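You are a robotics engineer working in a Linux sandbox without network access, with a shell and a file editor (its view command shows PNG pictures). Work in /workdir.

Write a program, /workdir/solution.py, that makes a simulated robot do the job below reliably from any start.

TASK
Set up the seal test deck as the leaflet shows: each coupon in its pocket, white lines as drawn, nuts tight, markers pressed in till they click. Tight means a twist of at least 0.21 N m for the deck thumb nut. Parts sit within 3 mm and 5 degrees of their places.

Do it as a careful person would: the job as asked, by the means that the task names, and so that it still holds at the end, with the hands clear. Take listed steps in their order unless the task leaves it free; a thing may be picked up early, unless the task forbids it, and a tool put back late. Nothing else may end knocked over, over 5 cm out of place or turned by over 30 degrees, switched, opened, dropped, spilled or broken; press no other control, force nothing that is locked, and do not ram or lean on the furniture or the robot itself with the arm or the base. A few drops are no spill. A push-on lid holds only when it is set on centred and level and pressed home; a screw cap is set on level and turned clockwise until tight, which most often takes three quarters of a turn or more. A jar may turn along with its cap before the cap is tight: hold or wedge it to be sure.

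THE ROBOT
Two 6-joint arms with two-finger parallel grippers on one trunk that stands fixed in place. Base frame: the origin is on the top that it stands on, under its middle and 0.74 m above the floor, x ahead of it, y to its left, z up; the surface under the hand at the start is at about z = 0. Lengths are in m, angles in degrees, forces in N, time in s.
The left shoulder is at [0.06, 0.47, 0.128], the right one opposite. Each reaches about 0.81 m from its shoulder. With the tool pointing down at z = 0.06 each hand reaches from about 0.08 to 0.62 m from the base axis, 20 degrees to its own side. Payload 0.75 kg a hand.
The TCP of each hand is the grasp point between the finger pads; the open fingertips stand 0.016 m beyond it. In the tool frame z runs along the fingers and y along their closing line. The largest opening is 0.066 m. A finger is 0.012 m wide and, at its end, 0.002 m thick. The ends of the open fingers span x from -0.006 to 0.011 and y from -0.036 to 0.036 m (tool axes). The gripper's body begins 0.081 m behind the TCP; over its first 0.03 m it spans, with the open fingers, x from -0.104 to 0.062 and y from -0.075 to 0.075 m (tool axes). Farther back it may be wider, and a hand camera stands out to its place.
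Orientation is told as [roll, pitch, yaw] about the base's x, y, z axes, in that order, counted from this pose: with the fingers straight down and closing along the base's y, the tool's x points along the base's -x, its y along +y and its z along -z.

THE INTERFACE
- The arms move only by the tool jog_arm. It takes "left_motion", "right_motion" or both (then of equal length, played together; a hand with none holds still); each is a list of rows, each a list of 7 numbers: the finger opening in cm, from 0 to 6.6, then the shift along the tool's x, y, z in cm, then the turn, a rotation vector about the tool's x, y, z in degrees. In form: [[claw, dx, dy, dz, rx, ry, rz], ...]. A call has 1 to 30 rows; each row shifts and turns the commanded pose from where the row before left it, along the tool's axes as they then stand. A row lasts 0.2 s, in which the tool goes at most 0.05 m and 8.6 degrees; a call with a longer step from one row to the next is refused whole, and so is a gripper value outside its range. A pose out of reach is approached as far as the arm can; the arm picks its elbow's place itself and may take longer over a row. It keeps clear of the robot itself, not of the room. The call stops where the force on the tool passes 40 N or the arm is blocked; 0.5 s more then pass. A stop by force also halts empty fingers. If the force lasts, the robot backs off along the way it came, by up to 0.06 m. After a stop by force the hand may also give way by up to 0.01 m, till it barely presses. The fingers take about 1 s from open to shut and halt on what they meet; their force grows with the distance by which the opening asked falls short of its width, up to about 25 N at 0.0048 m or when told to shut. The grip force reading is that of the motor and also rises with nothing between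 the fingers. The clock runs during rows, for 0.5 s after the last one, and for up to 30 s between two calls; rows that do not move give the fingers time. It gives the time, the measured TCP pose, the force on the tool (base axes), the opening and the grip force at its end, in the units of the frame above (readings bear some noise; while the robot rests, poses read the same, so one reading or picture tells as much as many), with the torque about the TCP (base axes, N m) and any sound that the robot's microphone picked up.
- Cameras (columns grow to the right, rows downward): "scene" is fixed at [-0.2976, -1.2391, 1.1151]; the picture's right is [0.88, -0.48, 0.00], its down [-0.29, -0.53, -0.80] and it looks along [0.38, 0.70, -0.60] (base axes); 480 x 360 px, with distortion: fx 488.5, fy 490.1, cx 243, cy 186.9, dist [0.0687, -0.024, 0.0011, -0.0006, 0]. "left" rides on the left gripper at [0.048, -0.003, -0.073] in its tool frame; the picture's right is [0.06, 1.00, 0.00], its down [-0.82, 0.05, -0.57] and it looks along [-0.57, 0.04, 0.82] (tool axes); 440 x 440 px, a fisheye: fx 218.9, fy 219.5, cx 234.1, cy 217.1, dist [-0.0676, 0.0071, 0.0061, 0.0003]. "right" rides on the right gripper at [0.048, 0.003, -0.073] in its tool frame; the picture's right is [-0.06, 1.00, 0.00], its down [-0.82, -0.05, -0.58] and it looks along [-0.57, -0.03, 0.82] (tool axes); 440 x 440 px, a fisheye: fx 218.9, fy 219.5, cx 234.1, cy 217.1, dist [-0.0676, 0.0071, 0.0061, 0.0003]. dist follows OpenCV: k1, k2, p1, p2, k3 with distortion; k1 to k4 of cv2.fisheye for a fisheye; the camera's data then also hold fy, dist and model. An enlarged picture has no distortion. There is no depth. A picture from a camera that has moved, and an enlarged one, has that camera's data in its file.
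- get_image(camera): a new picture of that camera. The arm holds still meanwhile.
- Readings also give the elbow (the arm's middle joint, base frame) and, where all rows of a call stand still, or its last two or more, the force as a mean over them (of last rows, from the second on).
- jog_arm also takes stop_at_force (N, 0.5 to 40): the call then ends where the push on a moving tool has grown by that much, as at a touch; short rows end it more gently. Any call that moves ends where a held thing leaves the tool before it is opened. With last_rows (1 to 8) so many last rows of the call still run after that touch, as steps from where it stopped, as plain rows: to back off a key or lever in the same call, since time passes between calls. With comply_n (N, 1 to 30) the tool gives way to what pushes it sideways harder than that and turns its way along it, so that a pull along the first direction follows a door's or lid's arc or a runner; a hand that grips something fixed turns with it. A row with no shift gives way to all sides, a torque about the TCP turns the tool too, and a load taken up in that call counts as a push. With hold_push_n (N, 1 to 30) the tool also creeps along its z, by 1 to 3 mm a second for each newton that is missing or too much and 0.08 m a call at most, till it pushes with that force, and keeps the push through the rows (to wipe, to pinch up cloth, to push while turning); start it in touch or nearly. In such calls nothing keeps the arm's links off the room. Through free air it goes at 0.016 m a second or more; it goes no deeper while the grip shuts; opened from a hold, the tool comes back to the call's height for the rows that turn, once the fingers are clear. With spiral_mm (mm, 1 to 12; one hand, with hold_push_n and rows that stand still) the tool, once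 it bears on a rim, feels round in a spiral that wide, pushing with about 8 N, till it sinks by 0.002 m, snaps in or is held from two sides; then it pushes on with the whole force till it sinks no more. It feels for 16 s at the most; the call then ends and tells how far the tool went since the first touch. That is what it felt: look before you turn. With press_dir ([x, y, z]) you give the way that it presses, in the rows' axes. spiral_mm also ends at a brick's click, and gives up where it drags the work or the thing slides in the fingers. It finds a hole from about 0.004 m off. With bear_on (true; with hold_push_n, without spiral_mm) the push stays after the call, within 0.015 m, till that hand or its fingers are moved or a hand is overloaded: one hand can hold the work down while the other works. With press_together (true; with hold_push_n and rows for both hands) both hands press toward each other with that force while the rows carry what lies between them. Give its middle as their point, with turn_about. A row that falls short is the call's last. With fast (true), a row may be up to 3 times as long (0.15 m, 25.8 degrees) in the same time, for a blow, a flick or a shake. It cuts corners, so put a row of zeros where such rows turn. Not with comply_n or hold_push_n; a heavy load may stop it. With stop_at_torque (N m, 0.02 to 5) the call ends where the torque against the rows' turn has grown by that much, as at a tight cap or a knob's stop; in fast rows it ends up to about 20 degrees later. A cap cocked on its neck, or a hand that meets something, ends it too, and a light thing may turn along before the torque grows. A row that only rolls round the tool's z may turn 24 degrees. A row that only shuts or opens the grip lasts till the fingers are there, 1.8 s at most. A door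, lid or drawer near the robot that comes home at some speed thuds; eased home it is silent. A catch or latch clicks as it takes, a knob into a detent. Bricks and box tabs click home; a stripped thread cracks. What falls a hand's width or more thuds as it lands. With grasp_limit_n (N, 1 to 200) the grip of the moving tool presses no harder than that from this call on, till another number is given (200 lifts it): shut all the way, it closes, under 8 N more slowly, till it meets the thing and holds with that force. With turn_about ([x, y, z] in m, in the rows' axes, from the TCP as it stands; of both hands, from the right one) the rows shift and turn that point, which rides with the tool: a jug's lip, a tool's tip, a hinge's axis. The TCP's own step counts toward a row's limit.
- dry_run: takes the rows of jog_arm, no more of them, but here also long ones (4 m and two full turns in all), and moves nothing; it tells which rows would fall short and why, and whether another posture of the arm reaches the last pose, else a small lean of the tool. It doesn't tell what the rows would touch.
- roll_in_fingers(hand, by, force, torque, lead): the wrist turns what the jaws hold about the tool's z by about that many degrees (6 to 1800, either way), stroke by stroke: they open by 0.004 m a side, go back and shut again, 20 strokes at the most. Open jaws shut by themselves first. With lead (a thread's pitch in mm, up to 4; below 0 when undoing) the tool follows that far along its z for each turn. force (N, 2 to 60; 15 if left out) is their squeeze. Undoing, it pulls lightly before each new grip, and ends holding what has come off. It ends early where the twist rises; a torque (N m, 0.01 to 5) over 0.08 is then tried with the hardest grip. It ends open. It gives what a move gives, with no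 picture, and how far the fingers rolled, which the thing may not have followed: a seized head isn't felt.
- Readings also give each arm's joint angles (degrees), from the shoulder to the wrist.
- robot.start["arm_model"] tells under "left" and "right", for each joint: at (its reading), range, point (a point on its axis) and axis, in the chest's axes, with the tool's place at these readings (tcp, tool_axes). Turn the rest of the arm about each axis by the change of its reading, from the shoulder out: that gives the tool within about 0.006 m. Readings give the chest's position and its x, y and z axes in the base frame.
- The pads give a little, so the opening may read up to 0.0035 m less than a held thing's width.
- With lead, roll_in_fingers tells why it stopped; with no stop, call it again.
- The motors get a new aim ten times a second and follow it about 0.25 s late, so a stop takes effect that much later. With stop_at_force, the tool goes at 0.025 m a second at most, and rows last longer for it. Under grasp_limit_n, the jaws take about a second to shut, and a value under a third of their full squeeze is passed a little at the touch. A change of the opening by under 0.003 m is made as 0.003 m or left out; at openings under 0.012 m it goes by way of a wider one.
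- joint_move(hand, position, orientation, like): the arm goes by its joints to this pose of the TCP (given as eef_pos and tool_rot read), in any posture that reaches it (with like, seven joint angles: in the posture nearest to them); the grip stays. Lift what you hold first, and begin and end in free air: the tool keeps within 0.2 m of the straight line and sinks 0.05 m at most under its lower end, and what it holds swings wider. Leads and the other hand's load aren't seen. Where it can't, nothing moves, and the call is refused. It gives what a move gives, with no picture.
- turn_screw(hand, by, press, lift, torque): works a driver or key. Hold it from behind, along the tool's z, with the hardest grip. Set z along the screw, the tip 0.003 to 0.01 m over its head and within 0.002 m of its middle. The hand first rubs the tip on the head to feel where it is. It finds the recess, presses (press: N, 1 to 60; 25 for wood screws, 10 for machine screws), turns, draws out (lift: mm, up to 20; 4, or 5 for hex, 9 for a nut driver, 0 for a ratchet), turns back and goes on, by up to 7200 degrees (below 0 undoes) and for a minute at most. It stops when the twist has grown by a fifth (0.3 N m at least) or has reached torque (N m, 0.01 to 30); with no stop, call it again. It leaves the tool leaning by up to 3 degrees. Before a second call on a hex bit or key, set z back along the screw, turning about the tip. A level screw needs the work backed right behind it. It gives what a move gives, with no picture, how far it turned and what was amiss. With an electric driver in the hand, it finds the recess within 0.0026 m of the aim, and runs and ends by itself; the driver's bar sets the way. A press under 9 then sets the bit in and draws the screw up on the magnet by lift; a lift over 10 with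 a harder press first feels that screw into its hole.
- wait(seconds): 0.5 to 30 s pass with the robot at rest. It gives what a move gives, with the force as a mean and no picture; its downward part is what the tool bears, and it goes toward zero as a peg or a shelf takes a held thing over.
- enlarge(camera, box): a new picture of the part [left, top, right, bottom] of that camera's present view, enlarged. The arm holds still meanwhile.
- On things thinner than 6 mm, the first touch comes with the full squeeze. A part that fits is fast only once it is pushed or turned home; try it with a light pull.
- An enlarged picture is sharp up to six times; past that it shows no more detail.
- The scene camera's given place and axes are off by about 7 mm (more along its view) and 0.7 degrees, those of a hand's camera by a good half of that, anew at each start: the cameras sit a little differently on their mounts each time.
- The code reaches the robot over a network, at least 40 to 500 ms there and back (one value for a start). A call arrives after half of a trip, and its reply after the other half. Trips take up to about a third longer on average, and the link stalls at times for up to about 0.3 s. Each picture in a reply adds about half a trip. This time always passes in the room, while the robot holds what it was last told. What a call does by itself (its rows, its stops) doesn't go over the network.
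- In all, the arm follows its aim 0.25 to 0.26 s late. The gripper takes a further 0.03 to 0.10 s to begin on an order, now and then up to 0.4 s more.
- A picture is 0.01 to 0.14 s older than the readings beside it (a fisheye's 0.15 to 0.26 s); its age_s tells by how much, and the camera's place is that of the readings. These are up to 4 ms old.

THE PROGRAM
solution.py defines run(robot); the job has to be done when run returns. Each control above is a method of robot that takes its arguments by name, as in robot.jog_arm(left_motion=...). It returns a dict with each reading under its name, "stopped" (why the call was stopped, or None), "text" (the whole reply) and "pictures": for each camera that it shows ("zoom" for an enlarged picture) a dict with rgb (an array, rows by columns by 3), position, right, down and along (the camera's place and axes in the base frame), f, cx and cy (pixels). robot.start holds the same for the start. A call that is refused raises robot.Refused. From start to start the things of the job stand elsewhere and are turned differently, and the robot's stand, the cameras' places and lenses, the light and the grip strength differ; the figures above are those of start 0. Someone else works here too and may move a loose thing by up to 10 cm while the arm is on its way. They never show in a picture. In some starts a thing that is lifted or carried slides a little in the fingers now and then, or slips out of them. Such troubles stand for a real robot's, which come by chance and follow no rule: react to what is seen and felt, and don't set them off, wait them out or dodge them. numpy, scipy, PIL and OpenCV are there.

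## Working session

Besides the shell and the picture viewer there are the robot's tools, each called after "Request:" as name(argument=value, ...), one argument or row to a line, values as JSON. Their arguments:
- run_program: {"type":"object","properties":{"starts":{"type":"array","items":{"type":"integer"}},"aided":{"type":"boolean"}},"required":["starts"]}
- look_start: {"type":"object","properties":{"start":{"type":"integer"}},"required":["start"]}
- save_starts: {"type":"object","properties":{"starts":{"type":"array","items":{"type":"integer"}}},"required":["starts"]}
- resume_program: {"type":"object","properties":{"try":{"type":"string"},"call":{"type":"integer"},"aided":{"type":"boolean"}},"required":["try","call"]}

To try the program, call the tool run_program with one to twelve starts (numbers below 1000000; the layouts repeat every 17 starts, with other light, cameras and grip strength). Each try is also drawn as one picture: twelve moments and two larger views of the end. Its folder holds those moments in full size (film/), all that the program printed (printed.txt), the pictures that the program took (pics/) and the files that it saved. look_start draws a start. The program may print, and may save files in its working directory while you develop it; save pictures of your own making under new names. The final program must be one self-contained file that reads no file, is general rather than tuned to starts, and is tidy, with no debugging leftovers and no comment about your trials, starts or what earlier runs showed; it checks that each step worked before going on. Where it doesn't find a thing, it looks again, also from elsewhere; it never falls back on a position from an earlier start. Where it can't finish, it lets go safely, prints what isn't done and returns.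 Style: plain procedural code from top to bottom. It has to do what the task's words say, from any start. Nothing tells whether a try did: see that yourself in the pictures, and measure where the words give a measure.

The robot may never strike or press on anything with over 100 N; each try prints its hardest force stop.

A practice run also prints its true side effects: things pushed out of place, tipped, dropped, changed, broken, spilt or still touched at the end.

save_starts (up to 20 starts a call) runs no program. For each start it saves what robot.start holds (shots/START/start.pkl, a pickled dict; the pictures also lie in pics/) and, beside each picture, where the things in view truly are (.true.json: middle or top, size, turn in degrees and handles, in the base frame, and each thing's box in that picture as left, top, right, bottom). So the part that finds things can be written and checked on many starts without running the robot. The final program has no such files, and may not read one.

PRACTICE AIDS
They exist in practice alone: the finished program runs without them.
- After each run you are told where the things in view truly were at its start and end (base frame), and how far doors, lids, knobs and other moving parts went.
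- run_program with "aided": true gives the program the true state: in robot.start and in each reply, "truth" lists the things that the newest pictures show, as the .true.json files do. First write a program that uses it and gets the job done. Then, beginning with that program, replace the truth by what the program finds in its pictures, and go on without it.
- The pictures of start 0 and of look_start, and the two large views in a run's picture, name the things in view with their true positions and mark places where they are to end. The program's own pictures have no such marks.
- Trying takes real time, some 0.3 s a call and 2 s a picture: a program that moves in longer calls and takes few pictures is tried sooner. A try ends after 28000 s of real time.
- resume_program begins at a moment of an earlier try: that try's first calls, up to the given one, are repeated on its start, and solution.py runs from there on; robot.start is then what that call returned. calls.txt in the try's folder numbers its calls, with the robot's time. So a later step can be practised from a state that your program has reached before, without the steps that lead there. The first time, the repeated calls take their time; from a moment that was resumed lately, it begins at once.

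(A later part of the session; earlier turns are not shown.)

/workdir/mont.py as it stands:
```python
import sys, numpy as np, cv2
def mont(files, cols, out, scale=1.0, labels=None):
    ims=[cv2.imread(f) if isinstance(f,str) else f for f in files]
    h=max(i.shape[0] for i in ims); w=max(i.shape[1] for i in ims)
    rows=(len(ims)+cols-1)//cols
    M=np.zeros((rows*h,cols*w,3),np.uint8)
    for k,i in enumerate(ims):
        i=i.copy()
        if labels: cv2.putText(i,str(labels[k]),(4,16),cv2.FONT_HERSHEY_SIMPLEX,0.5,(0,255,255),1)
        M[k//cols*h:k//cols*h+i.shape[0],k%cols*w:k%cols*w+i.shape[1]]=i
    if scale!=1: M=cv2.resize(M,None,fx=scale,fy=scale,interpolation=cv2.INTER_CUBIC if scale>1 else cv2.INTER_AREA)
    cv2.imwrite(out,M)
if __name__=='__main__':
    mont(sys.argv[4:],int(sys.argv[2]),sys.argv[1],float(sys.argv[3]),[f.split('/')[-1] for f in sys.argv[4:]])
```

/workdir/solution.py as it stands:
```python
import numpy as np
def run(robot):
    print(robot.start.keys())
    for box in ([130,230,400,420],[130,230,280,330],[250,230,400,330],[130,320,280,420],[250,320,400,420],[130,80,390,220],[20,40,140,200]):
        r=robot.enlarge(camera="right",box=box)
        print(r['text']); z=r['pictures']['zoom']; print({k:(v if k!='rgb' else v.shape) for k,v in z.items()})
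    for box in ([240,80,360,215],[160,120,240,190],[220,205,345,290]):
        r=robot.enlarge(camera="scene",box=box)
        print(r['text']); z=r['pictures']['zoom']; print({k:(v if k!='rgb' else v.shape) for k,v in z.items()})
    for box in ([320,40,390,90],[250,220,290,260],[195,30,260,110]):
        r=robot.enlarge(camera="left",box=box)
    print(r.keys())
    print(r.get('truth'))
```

Request:
run_program(
  starts=[0],
  aided=true,
)

```text
start 0: the program ran to its end; ended at 4 s after 13 calls; force stops 0; side effects: none; picture: runs/003_start0/film.png
truly, at the start (base frame, m): deck plate middle [0.38, -0.016, 0.021], turned -87.0 degrees; ramp coupon middle [0.318, 0.436, 0.025], turned -94.0 degrees; dome coupon middle [0.365, -0.339, 0.026], turned -90.0 degrees; barrel coupon middle [0.36, 0.289, 0.027], turned -90.0 degrees; step coupon middle [0.382, -0.252, 0.027], turned 75.0 degrees; groove coupon middle [0.3, -0.257, 0.026], turned 101.0 degrees; flat coupon middle [0.439, 0.325, 0.023], turned -32.0 degrees; ridge coupon middle [0.228, -0.269, 0.027], turned 170.0 degrees; cone coupon middle [0.291, 0.198, 0.027], turned 152.0 degrees; clamp bar middle [0.356, -0.414, 0.043], turned 0.0 degrees; deck thumb nut middle [0.551, 0.285, 0.014], turned 168.0 degrees; tracking marker middle [0.248, 0.367, 0.016], turned -156.0 degrees; deck thumb nut middle [0.187, 0.185, 0.014], turned -32.0 degrees; tracking marker middle [0.478, 0.386, 0.016], turned -50.0 degrees; coupon board middle [0.37, 0.299, 0.011], turned -90.0 degrees; deck leaflet middle [0.618, -0.002, 0.133], turned -88.0 degrees
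truly, at the end (base frame, m): deck plate middle [0.38, -0.016, 0.021], turned -87.0 degrees; ramp coupon middle [0.318, 0.436, 0.025], turned -94.0 degrees; dome coupon middle [0.365, -0.339, 0.026], turned -90.0 degrees; barrel coupon middle [0.36, 0.289, 0.027], turned -90.0 degrees; step coupon middle [0.382, -0.252, 0.027], turned 75.0 degrees; groove coupon middle [0.3, -0.257, 0.026], turned 101.0 degrees; flat coupon middle [0.439, 0.325, 0.023], turned -32.0 degrees; ridge coupon middle [0.228, -0.269, 0.027], turned 170.0 degrees; cone coupon middle [0.291, 0.198, 0.027], turned 152.0 degrees; clamp bar middle [0.356, -0.414, 0.043], turned 0.0 degrees; deck thumb nut middle [0.551, 0.285, 0.014], turned 168.0 degrees; tracking marker middle [0.248, 0.367, 0.016], turned -156.0 degrees; deck thumb nut middle [0.187, 0.185, 0.014], turned -32.0 degrees; tracking marker middle [0.478, 0.386, 0.016], turned -50.0 degrees; coupon board middle [0.37, 0.299, 0.011], turned -90.0 degrees; deck leaflet middle [0.618, -0.002, 0.133], turned -88.0 degrees
989, -0.6045]), 'f': 1879.8, 'cx': 88.5, 'cy': -52.5, 'age_s': 0.016, 'rgb': (358, 480, 3)}
dict_keys(['stopped', 'text', '2.75 times; it has an f, cx and cy of its own', 'truth', 'pictures'])
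[{'name': 'deck plate', 'centre': [0.38, -0.016, 0.021], 'size': [0.33, 0.156, 0.041], 'yaw': -87.0, 'tilt': 0, 'foot_top_z': [0.0, 0.041]}, {'name': 'ramp coupon', 'centre': [0.318, 0.436, 0.025], 'size': [0.046, 0.046, 0.04], 'yaw': -94.0, 'tilt': 13, 'foot_top_z': [0.0, 0.05]}, {'name': 'dome coupon', 'centre': [0.365, -0.339, 0.026], 'size': [0.046, 0.046, 0.036], 'yaw': -90.0, 'tilt': 0, 'foot_top_z': [0.008, 0.044]}, {'name': 'barrel coupon', 'centre': [0.36, 0.289, 0.027], 'size': [0.046, 0.046, 0.037], 'yaw': -90.0, 'tilt': 0, 'foot_top_z': [0.008, 0.045]}, {'name': 'step coupon', 'centre': [0.382, -0.252, 0.027], 'size': [0.046, 0.046, 0.038], 'yaw': 75.0, 'tilt': 0, 'foot_top_z': [0.008, 0.046]}, {'name': 'groove coupon', 'centre': [0.3, -0.257, 0.026], 'size': [0.046, 0.046, 0.036], 'yaw': 101.0, 'tilt': 0, 'foot_top_z': [0.008, 0.044]}, {'name': 'flat coupon', 'centre': [0.439, 0.325, 0.023], 'size': [0.046, 0.046, 0.03], 'yaw': -32.0, 'tilt': 0, 'foot_top_z': [0.008, 0.038]}, {'name': 'ridge coupon', 'centre': [0.228, -0.269, 0.027], 'size': [0.046, 0.046, 0.038], 'yaw': 170.0, 'tilt': 0, 'foot_top_z': [0.008, 0.046]}, {'name': 'cone coupon', 'centre': [0.291, 0.198, 0.027], 'size': [0.046, 0.046, 0.038], 'yaw': 152.0, 'tilt': 0, 'foot_top_z': [0.008, 0.046]}, {'name': 'clamp bar', 'centre': [0.356, -0.414, 0.043], 'size': [0.314, 0.03, 0.054], 'yaw': 0.0, 'tilt': 0, 'foot_top_z': [0.016, 0.07]}, {'name': 'deck thumb nut', 'centre': [0.551, 0.285, 0.014], 'size': [0.029, 0.029, 0.027], 'yaw': 168.0, 'tilt': 180, 'foot_top_z': [0.0, 0.027]}, {'name': 'tracking marker', 'centre': [0.248, 0.367, 0.016], 'size': [0.019, 0.019, 0.058], 'yaw': -156.0, 'tilt': 87, 'foot_top_z': [0.003, 0.029]}, {'name': 'deck thumb nut', 'centre': [0.187, 0.185, 0.014], 'size': [0.029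, 0.029, 0.027], 'yaw': -32.0, 'tilt': 0, 'foot_top_z': [0.0, 0.027]}, {'name': 'tracking marker', 'centre': [0.478, 0.386, 0.016], 'size': [0.019, 0.019, 0.058], 'yaw': -50.0, 'tilt': 87, 'foot_top_z': [0.003, 0.029]}, {'name': 'coupon board', 'centre': [0.37, 0.299, 0.011], 'size': [0.24, 0.26, 0.022], 'yaw': -90.0, 'tilt': 0, 'foot_top_z': [0.0, 0.022]}, {'name': 'deck leaflet', 'centre': [0.618, -0.002, 0.133], 'size': [0.42, 0.193, 0.265], 'yaw': -88.0, 'tilt': 0, 'foot_top_z': [0.0, 0.265]}]
```

View /workdir/v/a.png

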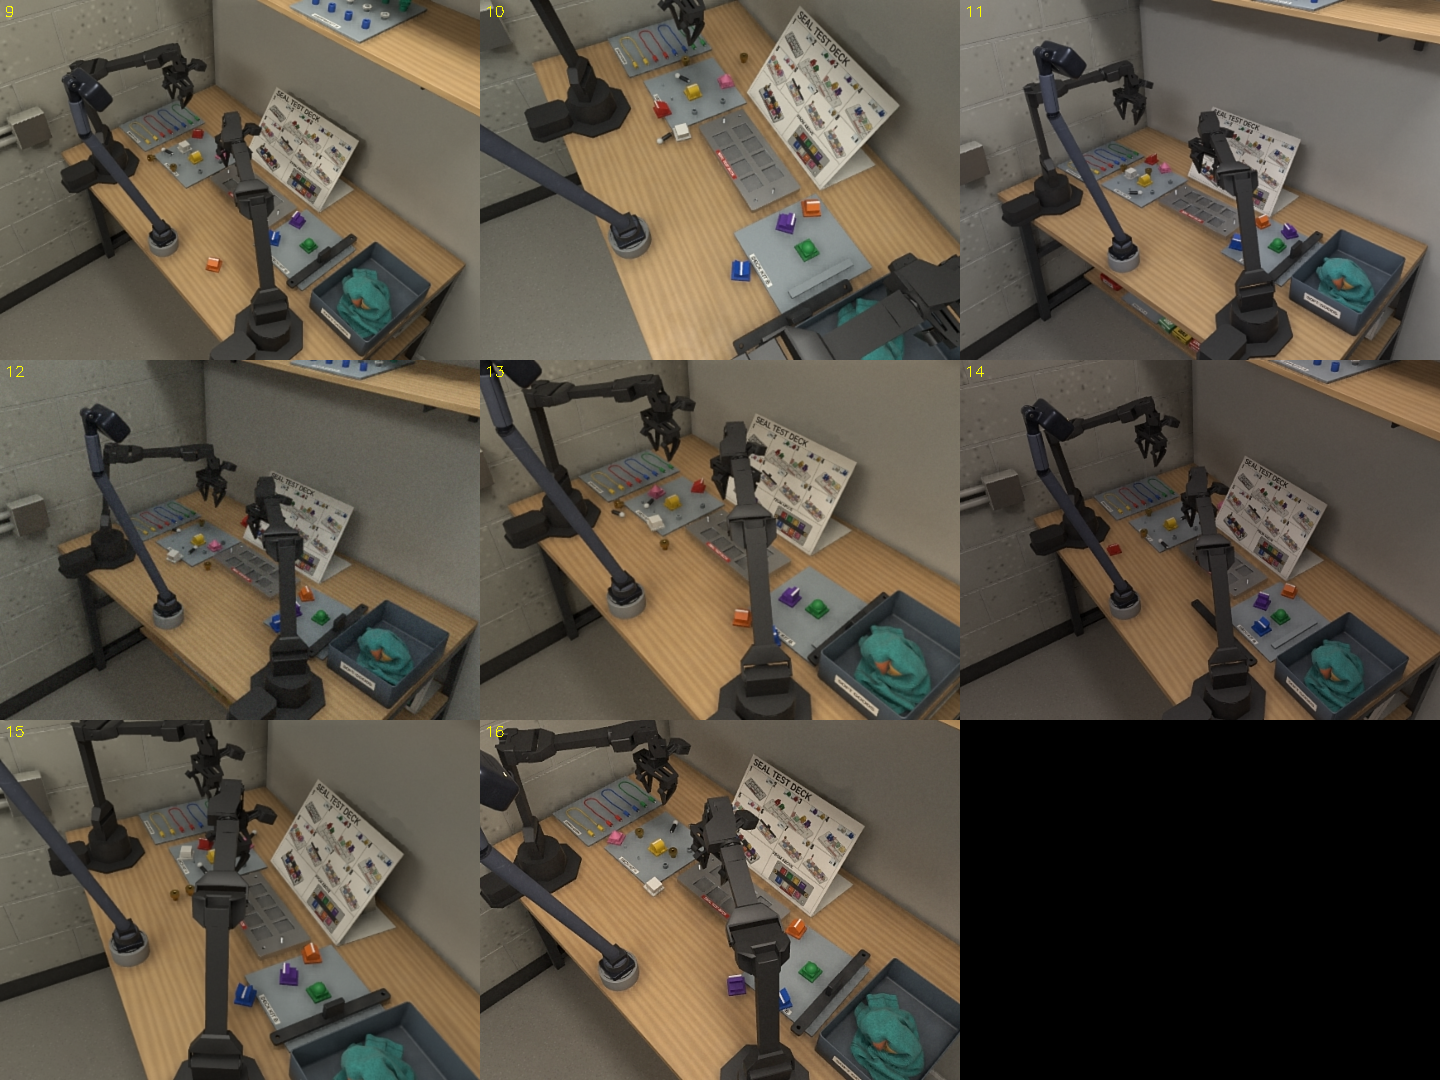

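```bash
cd /workdir; ls -R runs/003_start0 | head -80; head -c 2500 runs/003_start0/printed.txt; cat runs/003_start0/calls.txt; python3 mont.py v/a.png 4 1.0 runs/003_start0/pics/*zoom*.png
```

```text
runs/003_start0:
calls.txt
film
film.png
pics
printed.txt
solution.py

runs/003_start0/film:
00_0s.png
01_0s.png
02_0s.png
03_0s.png
04_0s.png
05_0s.png
06_4s.png
07_4s.png
08_4s.png
09_4s.png
10_4s.png
11_4s.png

runs/003_start0/pics:
000_left.json
000_left.png
000_right.json
000_right.png
000_scene.json
000_scene.png
001_zoom.json
001_zoom.png
002_zoom.json
002_zoom.png
003_zoom.json
003_zoom.png
004_zoom.json
004_zoom.png
005_zoom.json
005_zoom.png
006_zoom.json
006_zoom.png
007_zoom.json
007_zoom.png
008_zoom.json
008_zoom.png
009_zoom.json
009_zoom.png
010_zoom.json
010_zoom.png
011_zoom.json
011_zoom.png
012_zoom.json
012_zoom.png
013_zoom.json
013_zoom.png
dict_keys(['stopped', 'text', 't', 'left_eef_pos', 'left_tool_rot', 'left_wrist_force', 'left_moment', 'left_gripper_width', 'left_gripper_force', 'left_joint angles', 'left_elbow', 'right_eef_pos', 'right_tool_rot', 'right_wrist_force', 'right_moment', 'right_gripper_width', 'right_gripper_force', 'right_joint angles', 'right_elbow', 'chest position', 'chest axes', 'truth', 'pictures', 'arm_model'])
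0.66 times; it has an f, cx and cy of its own
{'position': array([ 0.2986, -0.0581,  0.2856]), 'right': array([ 0.0504,  0.9986, -0.02  ]), 'down': array([ 0.8239, -0.0302,  0.5659]), 'along': array([ 0.5645, -0.0449, -0.8242]), 'f': 143.9, 'cx': 131.2, 'cy': 131.2, 'age_s': 0.246, 'rgb': (440, 440, 3)}
2.39 times; it has an f, cx and cy of its own
{'position': array([ 0.2985, -0.058 ,  0.2857]), 'right': array([ 0.0503,  0.9986, -0.0197]), 'down': array([ 0.8242, -0.0302,  0.5655]), 'along': array([ 0.5641, -0.0446, -0.8245]), 'f': 523.3, 'cx': 314.0, 'cy': 34.5, 'age_s': 0.233, 'rgb': (440, 440, 3)}
1.79 times; it has an f, cx and cy of its own
{'position': array([ 0.2985, -0.058 ,  0.2857]), 'right': array([ 0.0502,  0.9986, -0.0197]), 'down': array([ 0.8243, -0.0303,  0.5654]), 'along': array([ 0.5641, -0.0446, -0.8245]), 'f': 391.7, 'cx': -28.8, 'cy': 49.4, 'age_s': 0.253, 'rgb': (440, 440, 3)}
1.60 times; it has an f, cx and cy of its own
{'position': array([ 0.2985, -0.058 ,  0.2857]), 'right': array([ 0.0502,  0.9986, -0.0197]), 'down': array([ 0.8243, -0.0303,  0.5654]), 'along': array([ 0.564 , -0.0446, -0.8245]), 'f': 349.5, 'cx': 318.8, 'cy': -181.0, 'age_s': 0.232, 'rgb': (440, 440, 3)}
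0.97 times; it has an f, cx and cy of its own
{'position': array([ 0.2985, -0.058 ,  0.2857]), 'right': array([ 0.0502,  0.9986, -0.0197]), 'down': array([ 0.8243, -0.0303,  0.5654]), 'along': array([ 0.564 , -0.0446, -0.8246]), 'f': 213.1, 'cx': -17.3, 'cy': -17.3, 'age_s': 0.252, 'rgb': (440, 440, 3)}
1.10 times; it has an f, cx and cy of its own
{'position': array([ 0.2985, -0.058 ,  0.2856]), 'right': array([ 0.0503,  0.9986, -0.0197]), 'down': array([ 0.8243, -0.0303,  0.5654]), 'along': array([ 0.564 , -0.0446, -0.8246]), 'f': 241.6, 'cx': 156.0, 'cy': 342.2, 'age_s': 0.239, 'rgb': (440, 440, 3)}
0.98 times; it has an f, cx and cy of its own
{'position': array([ 0.2985, -0.058 ,  0.2856]), 'right': array([ 0.0503,  0.9986, -0.0197]), 'down': array([ 0.8243, -0.0303,  0.5654]), 'along': array([ 0.564 , -0.0446, -0.8246]), 'f': 213.6, 'cx': 457.9, 'cy': 457.9, 1 0.1 s enlarge
2 0.4 s enlarge
3 0.8 s enlarge
4 1.0 s enlarge
5 1.4 s enlarge
6 1.7 s enlarge
7 2.0 s enlarge
8 2.3 s enlarge
9 2.6 s enlarge
10 2.9 s enlarge
11 3.2 s enlarge
12 3.5 s enlarge
13 3.8 s enlarge
```

View /workdir/v/a.png

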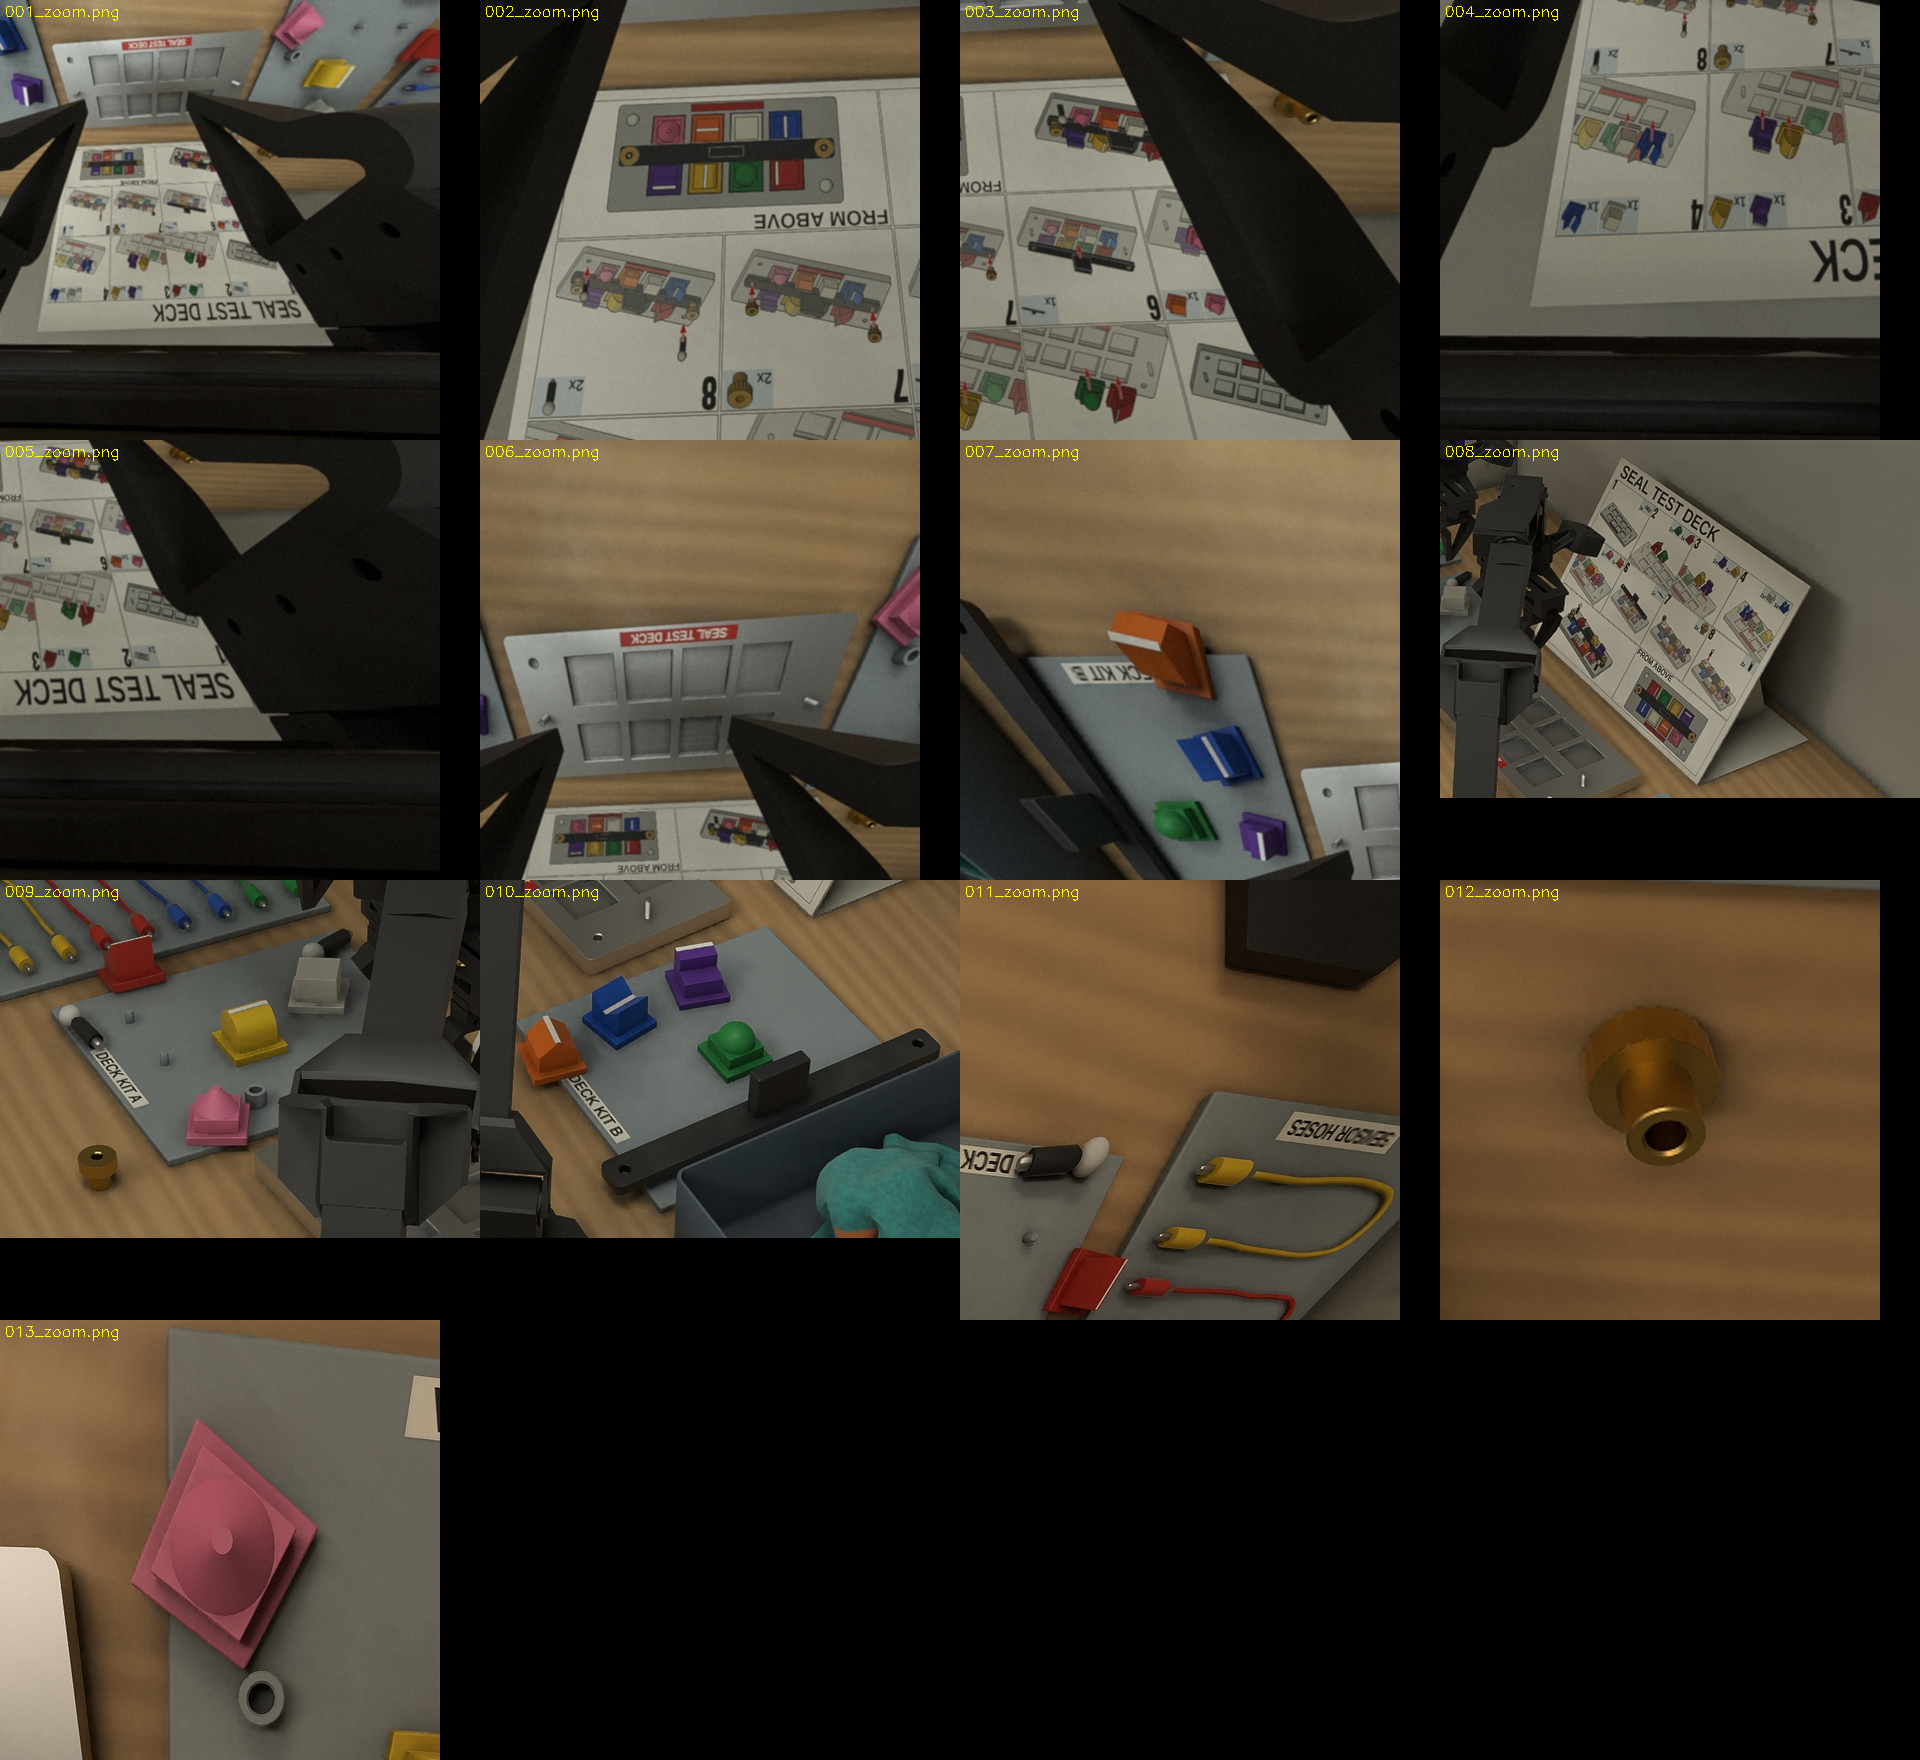

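```bash
cd /workdir; mkdir -p src; cat > src/exp0.py <<'EOF'
import numpy as np, pickle, time
from scipy.spatial.transform import Rotation as Rot
R0=np.diag([-1.,1,-1])
def rpy(r): return Rot.from_euler('xyz',r,degrees=True).as_matrix()@R0
def T_(R,p):
    T=np.eye(4);T[:3,:3]=R;T[:3,3]=p;return T
def read(r,h): return T_(rpy(r[h+'_tool_rot']),r[h+'_eef_pos'])
def rows_to(A,B,claw,step=0.03,ang=7):
    d=np.linalg.norm(B[:3,3]-A[:3,3]); rv=Rot.from_matrix(A[:3,:3].T@B[:3,:3]).as_rotvec()
    n=int(max(1,np.ceil(d/step),np.ceil(np.degrees(np.linalg.norm(rv))/ang)))
    rows=[];R=A[:3,:3];dp=(B[:3,3]-A[:3,3])/n
    for i in range(n):
        rows.append([claw]+list(100*R.T@dp)+list(np.degrees(rv)/n)); R=R@Rot.from_rotvec(rv/n).as_matrix()
    return [[float(x) for x in r] for r in rows]
def err(A,B): return np.round(1000*(B[:3,3]-A[:3,3]),1),np.round(np.degrees(Rot.from_matrix(B[:3,:3]@A[:3,:3].T).as_rotvec()),2)
S={}
LOG=[]
def go(robot,h,B,claw=6.6,**k):
    rows=rows_to(S[h],B,claw)
    t=time.time()
    for i in range(0,len(rows),30):
        r=robot.jog_arm(**{h+'_motion':rows[i:i+30]},**k)
    S[h]=B; S['r']=r
    print(h,'to',np.round(B[:3,3],4),'err',*err(B,read(r,h)),'F',r[h+'_wrist_force'],r['stopped'],list(r.get('pictures',{})),'t',r['t'],'wall %.2f'%(time.time()-t))
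    return r
def shot(robot,h,box=None,tag=''):
    t=time.time()
    r=robot.get_image(camera=h) if box is None else robot.enlarge(camera=h,box=box)
    p=list(r['pictures'].values())[0]
    LOG.append(dict(tag=tag,hand=h,pic=p,r={k:v for k,v in S['r'].items() if k!='pictures'}))
    print('pic wall %.2f'%(time.time()-t))
    return p
def begin(robot):
    S['r']=robot.start
    for h in ('left','right'): S[h]=read(robot.start,h)
def end(robot):
    pickle.dump(dict(log=LOG,start=robot.start),open('log.pkl','wb'))
EOF
cat src/exp0.py > solution.py; cat >> solution.py <<'EOF'
def run(robot):
    begin(robot)
    r=go(robot,'right',T_(rpy([0,0,0]),[0.30,-0.25,0.2])); print(r['text'])
    r=robot.jog_arm(right_motion=[[6.6,0,0,0,0,0,0]]); print(err(S['right'],read(r,'right')))
    r=robot.jog_arm(right_motion=[[6.6,0,0,0,0,0,0]]*3); print(err(S['right'],read(r,'right')))
    for d in ([0.001,0,0],[0.002,0,0],[0.003,0,0],[0.004,0,0],[0.006,0,0],[0.01,0,0],[0.009,0,0],[0.008,0,0],[0.006,0,0],[0.004,0,0],[0,0,0],[0,0.001,0],[0,0.002,0],[0,0.004,0],[0,0.008,0],[0,0.004,0],[0,0,0],[0,0,-0.002],[0,0,-0.004],[0,0,-0.008],[0,0,-0.016],[0,0,-0.012],[0,0,-0.008],[0,0,0]):
        r=go(robot,'right',T_(rpy([0,0,0]),np.array([0.30,-0.25,0.2])+d)); print('   ',r['right_eef_pos'],r['right_joint angles'])
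    go(robot,'left',T_(rpy([0,0,0]),[0.30,0.3,0.22]))
    go(robot,'right',T_(rpy([0,-25,0]),[0.40,-0.02,0.25]))
    shot(robot,'right')
    shot(robot,'right',[150,120,330,300])
    go(robot,'right',T_(rpy([0,-25,0]),[0.42,-0.1,0.15]))
    shot(robot,'right')
    shot(robot,'right',[170,120,300,250])
    r=robot.dry_run(right_motion=[[6.6,-30,0,0,0,0,0]]); print(r['text'])
    end(robot)
EOF
```

```text
(no output)
```

Request:
run_program(
  starts=[0],
)

```text
start 0: the program ran to its end; ended at 34 s after 35 calls; force stops 0; side effects: none; picture: runs/004_start0/film.png
truly, at the start (base frame, m): deck plate middle [0.38, -0.016, 0.021], turned -87.0 degrees; ramp coupon middle [0.318, 0.436, 0.025], turned -94.0 degrees; dome coupon middle [0.365, -0.339, 0.026], turned -90.0 degrees; barrel coupon middle [0.36, 0.289, 0.027], turned -90.0 degrees; step coupon middle [0.382, -0.252, 0.027], turned 75.0 degrees; groove coupon middle [0.3, -0.257, 0.026], turned 101.0 degrees; flat coupon middle [0.439, 0.325, 0.023], turned -32.0 degrees; ridge coupon middle [0.228, -0.269, 0.027], turned 170.0 degrees; cone coupon middle [0.291, 0.198, 0.027], turned 152.0 degrees; clamp bar middle [0.356, -0.414, 0.043], turned 0.0 degrees; deck thumb nut middle [0.551, 0.285, 0.014], turned 168.0 degrees; tracking marker middle [0.248, 0.367, 0.016], turned -156.0 degrees; deck thumb nut middle [0.187, 0.185, 0.014], turned -32.0 degrees; tracking marker middle [0.478, 0.386, 0.016], turned -50.0 degrees; coupon board middle [0.37, 0.299, 0.011], turned -90.0 degrees; deck leaflet middle [0.618, -0.002, 0.133], turned -88.0 degrees
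truly, at the end (base frame, m): deck plate middle [0.38, -0.016, 0.021], turned -87.0 degrees; ramp coupon middle [0.318, 0.436, 0.025], turned -94.0 degrees; dome coupon middle [0.365, -0.339, 0.026], turned -90.0 degrees; barrel coupon middle [0.36, 0.289, 0.027], turned -90.0 degrees; step coupon middle [0.382, -0.252, 0.027], turned 75.0 degrees; groove coupon middle [0.3, -0.257, 0.026], turned 101.0 degrees; flat coupon middle [0.439, 0.325, 0.023], turned -32.0 degrees; ridge coupon middle [0.228, -0.269, 0.027], turned 170.0 degrees; cone coupon middle [0.291, 0.198, 0.027], turned 152.0 degrees; clamp bar middle [0.356, -0.414, 0.043], turned 0.0 degrees; deck thumb nut middle [0.551, 0.285, 0.014], turned 168.0 degrees; tracking marker middle [0.248, 0.367, 0.016], turned -156.0 degrees; deck thumb nut middle [0.187, 0.185, 0.014], turned -32.0 degrees; tracking marker middle [0.478, 0.386, 0.016], turned -50.0 degrees; deck leaflet middle [0.618, -0.002, 0.133], turned -88.0 degrees; coupon board middle [0.37, 0.299, 0.011], turned -90.0 degrees
-0.4, -1.8, -1.3] None [] t 17.3 wall 0.63
    [0.2997, -0.2497, 0.1995] [42.6, -6.0, 0.0, 102.4, 0.0, 83.7, 42.7]
right to [ 0.3   -0.242  0.2  ] err [-0.9 -3.8  0.7] [ 0.1 -0.1 -0.2] F [-1.9, -1.5, -0.6] None [] t 18.2 wall 0.43
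    [0.2991, -0.2458, 0.2007] [43.1, -5.8, 0.0, 101.9, 0.1, 83.8, 43.3]
right to [ 0.3   -0.246  0.2  ] err [-0.9  0.6  0.6] [ 0.1 -0.1 -0.2] F [-0.2, 0.1, 0.4] None [] t 19.1 wall 0.42
    [0.2991, -0.2454, 0.2006] [43.2, -5.7, 0.0, 101.9, 0.0, 83.7, 43.3]
right to [ 0.3  -0.25  0.2 ] err [-0.4  1.8 -0.4] [ 0.   0.1 -0.1] F [0.8, 2.3, 0.5] None [] t 20.0 wall 0.43
    [0.2996, -0.2482, 0.1996] [42.8, -5.9, 0.0, 102.2, 0.0, 83.7, 42.8]
right to [ 0.3   -0.25   0.198] err [-0.7  1.6  0.4] [ 0.   0.  -0.1] F [1.9, 2.2, 0.4] None [] t 20.9 wall 0.45
    [0.2993, -0.2484, 0.1984] [42.8, -5.9, 0.0, 102.5, 0.0, 83.5, 42.8]
right to [ 0.3   -0.25   0.196] err [-0.6  1.6  0.6] [0. 0. 0.] F [0.8, 2.5, 0.7] None [] t 21.9 wall 0.49
    [0.2994, -0.2484, 0.1966] [42.8, -5.9, 0.0, 102.8, 0.0, 83.1, 42.7]
right to [ 0.3   -0.25   0.192] err [-0.5  1.   0.2] [0.1 0.  0. ] F [2.0, 2.3, 1.1] None [] t 22.8 wall 0.69
    [0.2995, -0.249, 0.1922] [42.7, -5.9, 0.0, 103.7, 0.0, 82.2, 42.6]
right to [ 0.3   -0.25   0.184] err [-1.   0.8  1.5] [ 0.2 -0.2  0. ] F [0.4, 2.0, 0.1] None [] t 23.7 wall 0.43
    [0.299, -0.2492, 0.1855] [42.7, -5.9, 0.0, 105.0, 0.1, 80.7, 42.6]
right to [ 0.3   -0.25   0.188] err [-2.2 -0.6 -2.7] [-0.2  0.2  0. ] F [-0.5, 1.1, -1.1] None [] t 24.6 wall 0.42
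    [0.2978, -0.2506, 0.1853] [42.7, -5.9, 0.0, 105.0, 0.1, 81.2, 42.6]
right to [ 0.3   -0.25   0.192] err [-2.4 -0.9 -3.4] [-0.3  0.4  0. ] F [-0.2, 0.4, -1.6] None [] t 25.5 wall 0.42
    [0.2976, -0.2509, 0.1886] [42.7, -5.9, 0.0, 104.4, 0.1, 82.0, 42.6]
right to [ 0.3  -0.25  0.2 ] err [-1.8 -0.6 -3.8] [-0.4  0.4  0. ] F [0.1, -0.3, -1.5] None [] t 26.4 wall 0.43
    [0.2982, -0.2506, 0.1962] [42.7, -5.9, 0.0, 103.0, 0.1, 83.6, 42.6]
left to [0.3  0.3  0.22] err [-1.1 -1.7  0. ] [ 0.1 -0.  -0.2] F [1.2, -1.5, 1.6] None [] t 27.9 wall 0.70
right to [ 0.4  -0.02  0.25] err [ 0.2 -1.7  1.6] [ 0.18  0.3  -0.22] F [-2.3, -4.7, -2.8] None [] t 30.5 wall 1.45
pic wall 1.07
pic wall 0.58
right to [ 0.42 -0.1   0.15] err [-3.5  3.2 -7.2] [-0.55  0.8   0.25] F [2.1, 2.7, -0.3] None [] t 32.8 wall 0.86
pic wall 0.67
pic wall 0.58
right hand would fall short: row 1 (row 1: the arm is stretched; short by 0.161 m and 0.0 degrees; no clear posture reaches the last pose from here)
```

```bash
cd /workdir; d=$(ls -d runs/* | tail -1); ls $d $d/pics; cat $d/printed.txt
```

```text
runs/004_start0:
calls.txt
film
film.png
log.pkl
pics
printed.txt
solution.py

runs/004_start0/pics:
000_left.json
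000_left.png
000_right.json
000_right.png
000_scene.json
000_scene.png
035_right.json
035_right.png
036_zoom.json
036_zoom.png
038_right.json
038_right.png
040_zoom.json
040_zoom.png
right to [ 0.3  -0.25  0.2 ] err [ 0.8  2.7 -0.3] [-0.1  0.  -0.1] F [1.9, 2.6, 0.6] None [] t 2.0 wall 0.97
t: 2.0
left_eef_pos: [0.3642, 0.2053, 0.2136]
left_tool_rot: [1.0, 0.9, -0.2]
left_wrist_force: [-0.9, -0.1, 0.1]
left_moment: [0.02, 0.01, -0.02]
left_gripper_width: 0.066
left_gripper_force: 0.2
left_joint angles: [41.1, 9.4, 0.0, 80.8, -0.1, 91.2, 40.9]
left_elbow: [0.1412, 0.399, 0.414]
right_eef_pos: [0.3008, -0.2473, 0.1997]
right_tool_rot: [-0.1, 0.0, -0.1]
right_wrist_force: [1.9, 2.6, 0.6]
right_moment: [0.0, -0.05, -0.03]
right_gripper_width: 0.066
right_gripper_force: 0.1
right_joint angles: [42.8, -5.6, 0.0, 101.9, 0.0, 83.8, 42.9]
right_elbow: [0.0821, -0.4501, 0.432]
right joints allow a turn about the tool's z of: [130.0, -210.0]
chest position: [-0.0001, 0.0001, 0.1279]
chest axes: [[1.0, 0.0, 0.0], [0.0, 1.0, 0.0], [0.0, 0.0, 1.0]]
(array([ 0.3,  2.2, -0.6]), array([-0.1,  0. , -0.1]))
(array([ 0.2,  2.1, -0.6]), array([-0.1,  0. , -0.1]))
right to [ 0.301 -0.25   0.2  ] err [-0.6  1.9 -0.6] [-0.1  0.   0. ] F [0.3, 0.5, 0.3] None [] t 5.2 wall 0.57
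    [0.3004, -0.2481, 0.1994] [42.7, -5.7, 0.0, 102.1, 0.0, 83.7, 42.7]
right to [ 0.302 -0.25   0.2  ] err [-0.7  0.7 -0.6] [-0.1  0.   0. ] F [0.0, 1.4, -0.1] None [] t 6.3 wall 0.72
    [0.3013, -0.2493, 0.1994] [42.5, -5.7, 0.0, 102.1, 0.0, 83.7, 42.4]
right to [ 0.303 -0.25   0.2  ] err [-1.7  0.7 -0.6] [-0.1  0.   0. ] F [-0.4, -0.1, 0.7] None [] t 7.2 wall 0.46
    [0.3013, -0.2493, 0.1994] [42.5, -5.8, 0.0, 102.1, 0.0, 83.7, 42.4]
right to [ 0.304 -0.25   0.2  ] err [-2.2  0.3 -0.4] [0. 0. 0.] F [-0.3, 0.4, 0.5] None [] t 8.1 wall 0.43
    [0.3018, -0.2497, 0.1996] [42.3, -5.8, 0.0, 102.1, 0.0, 83.7, 42.3]
right to [ 0.306 -0.25   0.2  ] err [-3.1 -0.9 -0.4] [0. 0. 0.] F [-0.4, -0.8, -1.4] None [] t 9.1 wall 0.45
    [0.3029, -0.2509, 0.1996] [42.1, -5.8, 0.0, 102.1, 0.0, 83.7, 42.0]
right to [ 0.31 -0.25  0.2 ] err [-3.3 -0.9  0.5] [ 0.1 -0.2  0. ] F [-2.9, -1.6, -0.4] None [] t 10.0 wall 0.44
    [0.3067, -0.2509, 0.2005] [41.6, -5.4, 0.0, 101.5, 0.0, 83.7, 41.6]
right to [ 0.309 -0.25   0.2  ] err [-2.  -0.8  0.7] [ 0.1 -0.2  0. ] F [-1.3, -0.2, 0.6] None [] t 10.9 wall 0.43
    [0.307, -0.2508, 0.2007] [41.6, -5.4, 0.0, 101.4, 0.0, 83.8, 41.6]
right to [ 0.308 -0.25   0.2  ] err [-1.  -0.7  0.7] [ 0.1 -0.2  0. ] F [-0.5, -0.2, -0.1] None [] t 11.8 wall 0.64
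    [0.307, -0.2507, 0.2007] [41.6, -5.4, 0.0, 101.4, 0.0, 83.8, 41.6]
right to [ 0.306 -0.25   0.2  ] err [ 1.  -0.8  0.7] [ 0.2 -0.2  0. ] F [1.9, 1.0, 1.2] None [] t 12.7 wall 0.46
    [0.307, -0.2508, 0.2007] [41.6, -5.4, 0.0, 101.4, 0.0, 83.8, 41.6]
right to [ 0.304 -0.25   0.2  ] err [ 1.8 -1.6 -0.3] [ 0.   0.  -0.2] F [1.4, 1.2, 0.9] None [] t 13.6 wall 0.42
    [0.3058, -0.2516, 0.1997] [41.6, -5.4, 0.0, 101.7, 0.0, 83.8, 41.7]
right to [ 0.3  -0.25  0.2 ] err [ 1.8 -1.9 -0.6] [-0.1  0.1 -0.1] F [1.2, 0.8, 1.1] None [] t 14.5 wall 0.43
    [0.3018, -0.2519, 0.1994] [42.0, -6.0, 0.0, 102.4, 0.0, 83.7, 42.1]
right to [ 0.3   -0.249  0.2  ] err [ 1.4 -2.8 -0.7] [-0.1  0.1 -0.2] F [0.6, -0.3, -0.7] None [] t 15.5 wall 0.41
    [0.3014, -0.2518, 0.1993] [42.1, -6.0, 0.0, 102.4, 0.0, 83.7, 42.2]
right to [ 0.3   -0.248  0.2  ] err [ 0.2 -2.4 -0.7] [-0.1  0.1 -0.2] F [0.9, -0.3, -1.7] None [] t 16.4 wall 0.42
    [0.3002, -0.2504, 0.1993] [42.4, -6.0, 0.0, 102.4, 0.0, 83.7, 42.5]
right to [ 0.3   -0.246  0.2  ] err [-0.3 -3.7 -0.5] [ 0.   0.1 -0.2] F [-0.4, -1.8, -1.3] None [] t 17.3 wall 0.63
    [0.2997, -0.2497, 0.1995] [42.6, -6.0, 0.0, 102.4, 0.0, 83.7, 42.7]
right to [ 0.3   -0.242  0.2  ] err [-0.9 -3.8  0.7] [ 0.1 -0.1 -0.2] F [-1.9, -1.5, -0.6] None [] t 18.2 wall 0.43
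    [0.2991, -0.2458, 0.2007] [43.1, -5.8, 0.0, 101.9, 0.1, 83.8, 43.3]
right to [ 0.3   -0.246  0.2  ] err [-0.9  0.6  0.6] [ 0.1 -0.1 -0.2] F [-0.2, 0.1, 0.4] None [] t 19.1 wall 0.42
    [0.2991, -0.2454, 0.2006] [43.2, -5.7, 0.0, 101.9, 0.0, 83.7, 43.3]
right to [ 0.3  -0.25  0.2 ] err [-0.4  1.8 -0.4] [ 0.   0.1 -0.1] F [0.8, 2.3, 0.5] None [] t 20.0 wall 0.43
    [0.2996, -0.2482, 0.1996] [42.8, -5.9, 0.0, 102.2, 0.0, 83.7, 42.8]
right to [ 0.3   -0.25   0.198] err [-0.7  1.6  0.4] [ 0.   0.  -0.1] F [1.9, 2.2, 0.4] None [] t 20.9 wall 0.45
    [0.2993, -0.2484, 0.1984] [42.8, -5.9, 0.0, 102.5, 0.0, 83.5, 42.8]
right to [ 0.3   -0.25   0.196] err [-0.6  1.6  0.6] [0. 0. 0.] F [0.8, 2.5, 0.7] None [] t 21.9 wall 0.49
    [0.2994, -0.2484, 0.1966] [42.8, -5.9, 0.0, 102.8, 0.0, 83.1, 42.7]
right to [ 0.3   -0.25   0.192] err [-0.5  1.   0.2] [0.1 0.  0. ] F [2.0, 2.3, 1.1] None [] t 22.8 wall 0.69
    [0.2995, -0.249, 0.1922] [42.7, -5.9, 0.0, 103.7, 0.0, 82.2, 42.6]
right to [ 0.3   -0.25   0.184] err [-1.   0.8  1.5] [ 0.2 -0.2  0. ] F [0.4, 2.0, 0.1] None [] t 23.7 wall 0.43
    [0.299, -0.2492, 0.1855] [42.7, -5.9, 0.0, 105.0, 0.1, 80.7, 42.6]
right to [ 0.3   -0.25   0.188] err [-2.2 -0.6 -2.7] [-0.2  0.2  0. ] F [-0.5, 1.1, -1.1] None [] t 24.6 wall 0.42
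    [0.2978, -0.2506, 0.1853] [42.7, -5.9, 0.0, 105.0, 0.1, 81.2, 42.6]
right to [ 0.3   -0.25   0.192] err [-2.4 -0.9 -3.4] [-0.3  0.4  0. ] F [-0.2, 0.4, -1.6] None [] t 25.5 wall 0.42
    [0.2976, -0.2509, 0.1886] [42.7, -5.9, 0.0, 104.4, 0.1, 82.0, 42.6]
right to [ 0.3  -0.25  0.2 ] err [-1.8 -0.6 -3.8] [-0.4  0.4  0. ] F [0.1, -0.3, -1.5] None [] t 26.4 wall 0.43
    [0.2982, -0.2506, 0.1962] [42.7, -5.9, 0.0, 103.0, 0.1, 83.6, 42.6]
left to [0.3  0.3  0.22] err [-1.1 -1.7  0. ] [ 0.1 -0.  -0.2] F [1.2, -1.5, 1.6] None [] t 27.9 wall 0.70
right to [ 0.4  -0.02  0.25] err [ 0.2 -1.7  1.6] [ 0.18  0.3  -0.22] F [-2.3, -4.7, -2.8] None [] t 30.5 wall 1.45
pic wall 1.07
pic wall 0.58
right to [ 0.42 -0.1   0.15] err [-3.5  3.2 -7.2] [-0.55  0.8   0.25] F [2.1, 2.7, -0.3] None [] t 32.8 wall 0.86
pic wall 0.67
pic wall 0.58
right hand would fall short: row 1 (row 1: the arm is stretched; short by 0.161 m and 0.0 degrees; no clear posture reaches the last pose from here)
```

```bash
cd /workdir; python3 - <<'EOF'
import pickle,cv2
from mont import mont
L=pickle.load(open('runs/004_start0/log.pkl','rb'))['log']
mont([cv2.rotate(l['pic']['rgb'][:,:,::-1].copy(),cv2.ROTATE_180) for l in L],2,'v/a.png',1.7)
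EOF
```

```text
(no output)
```

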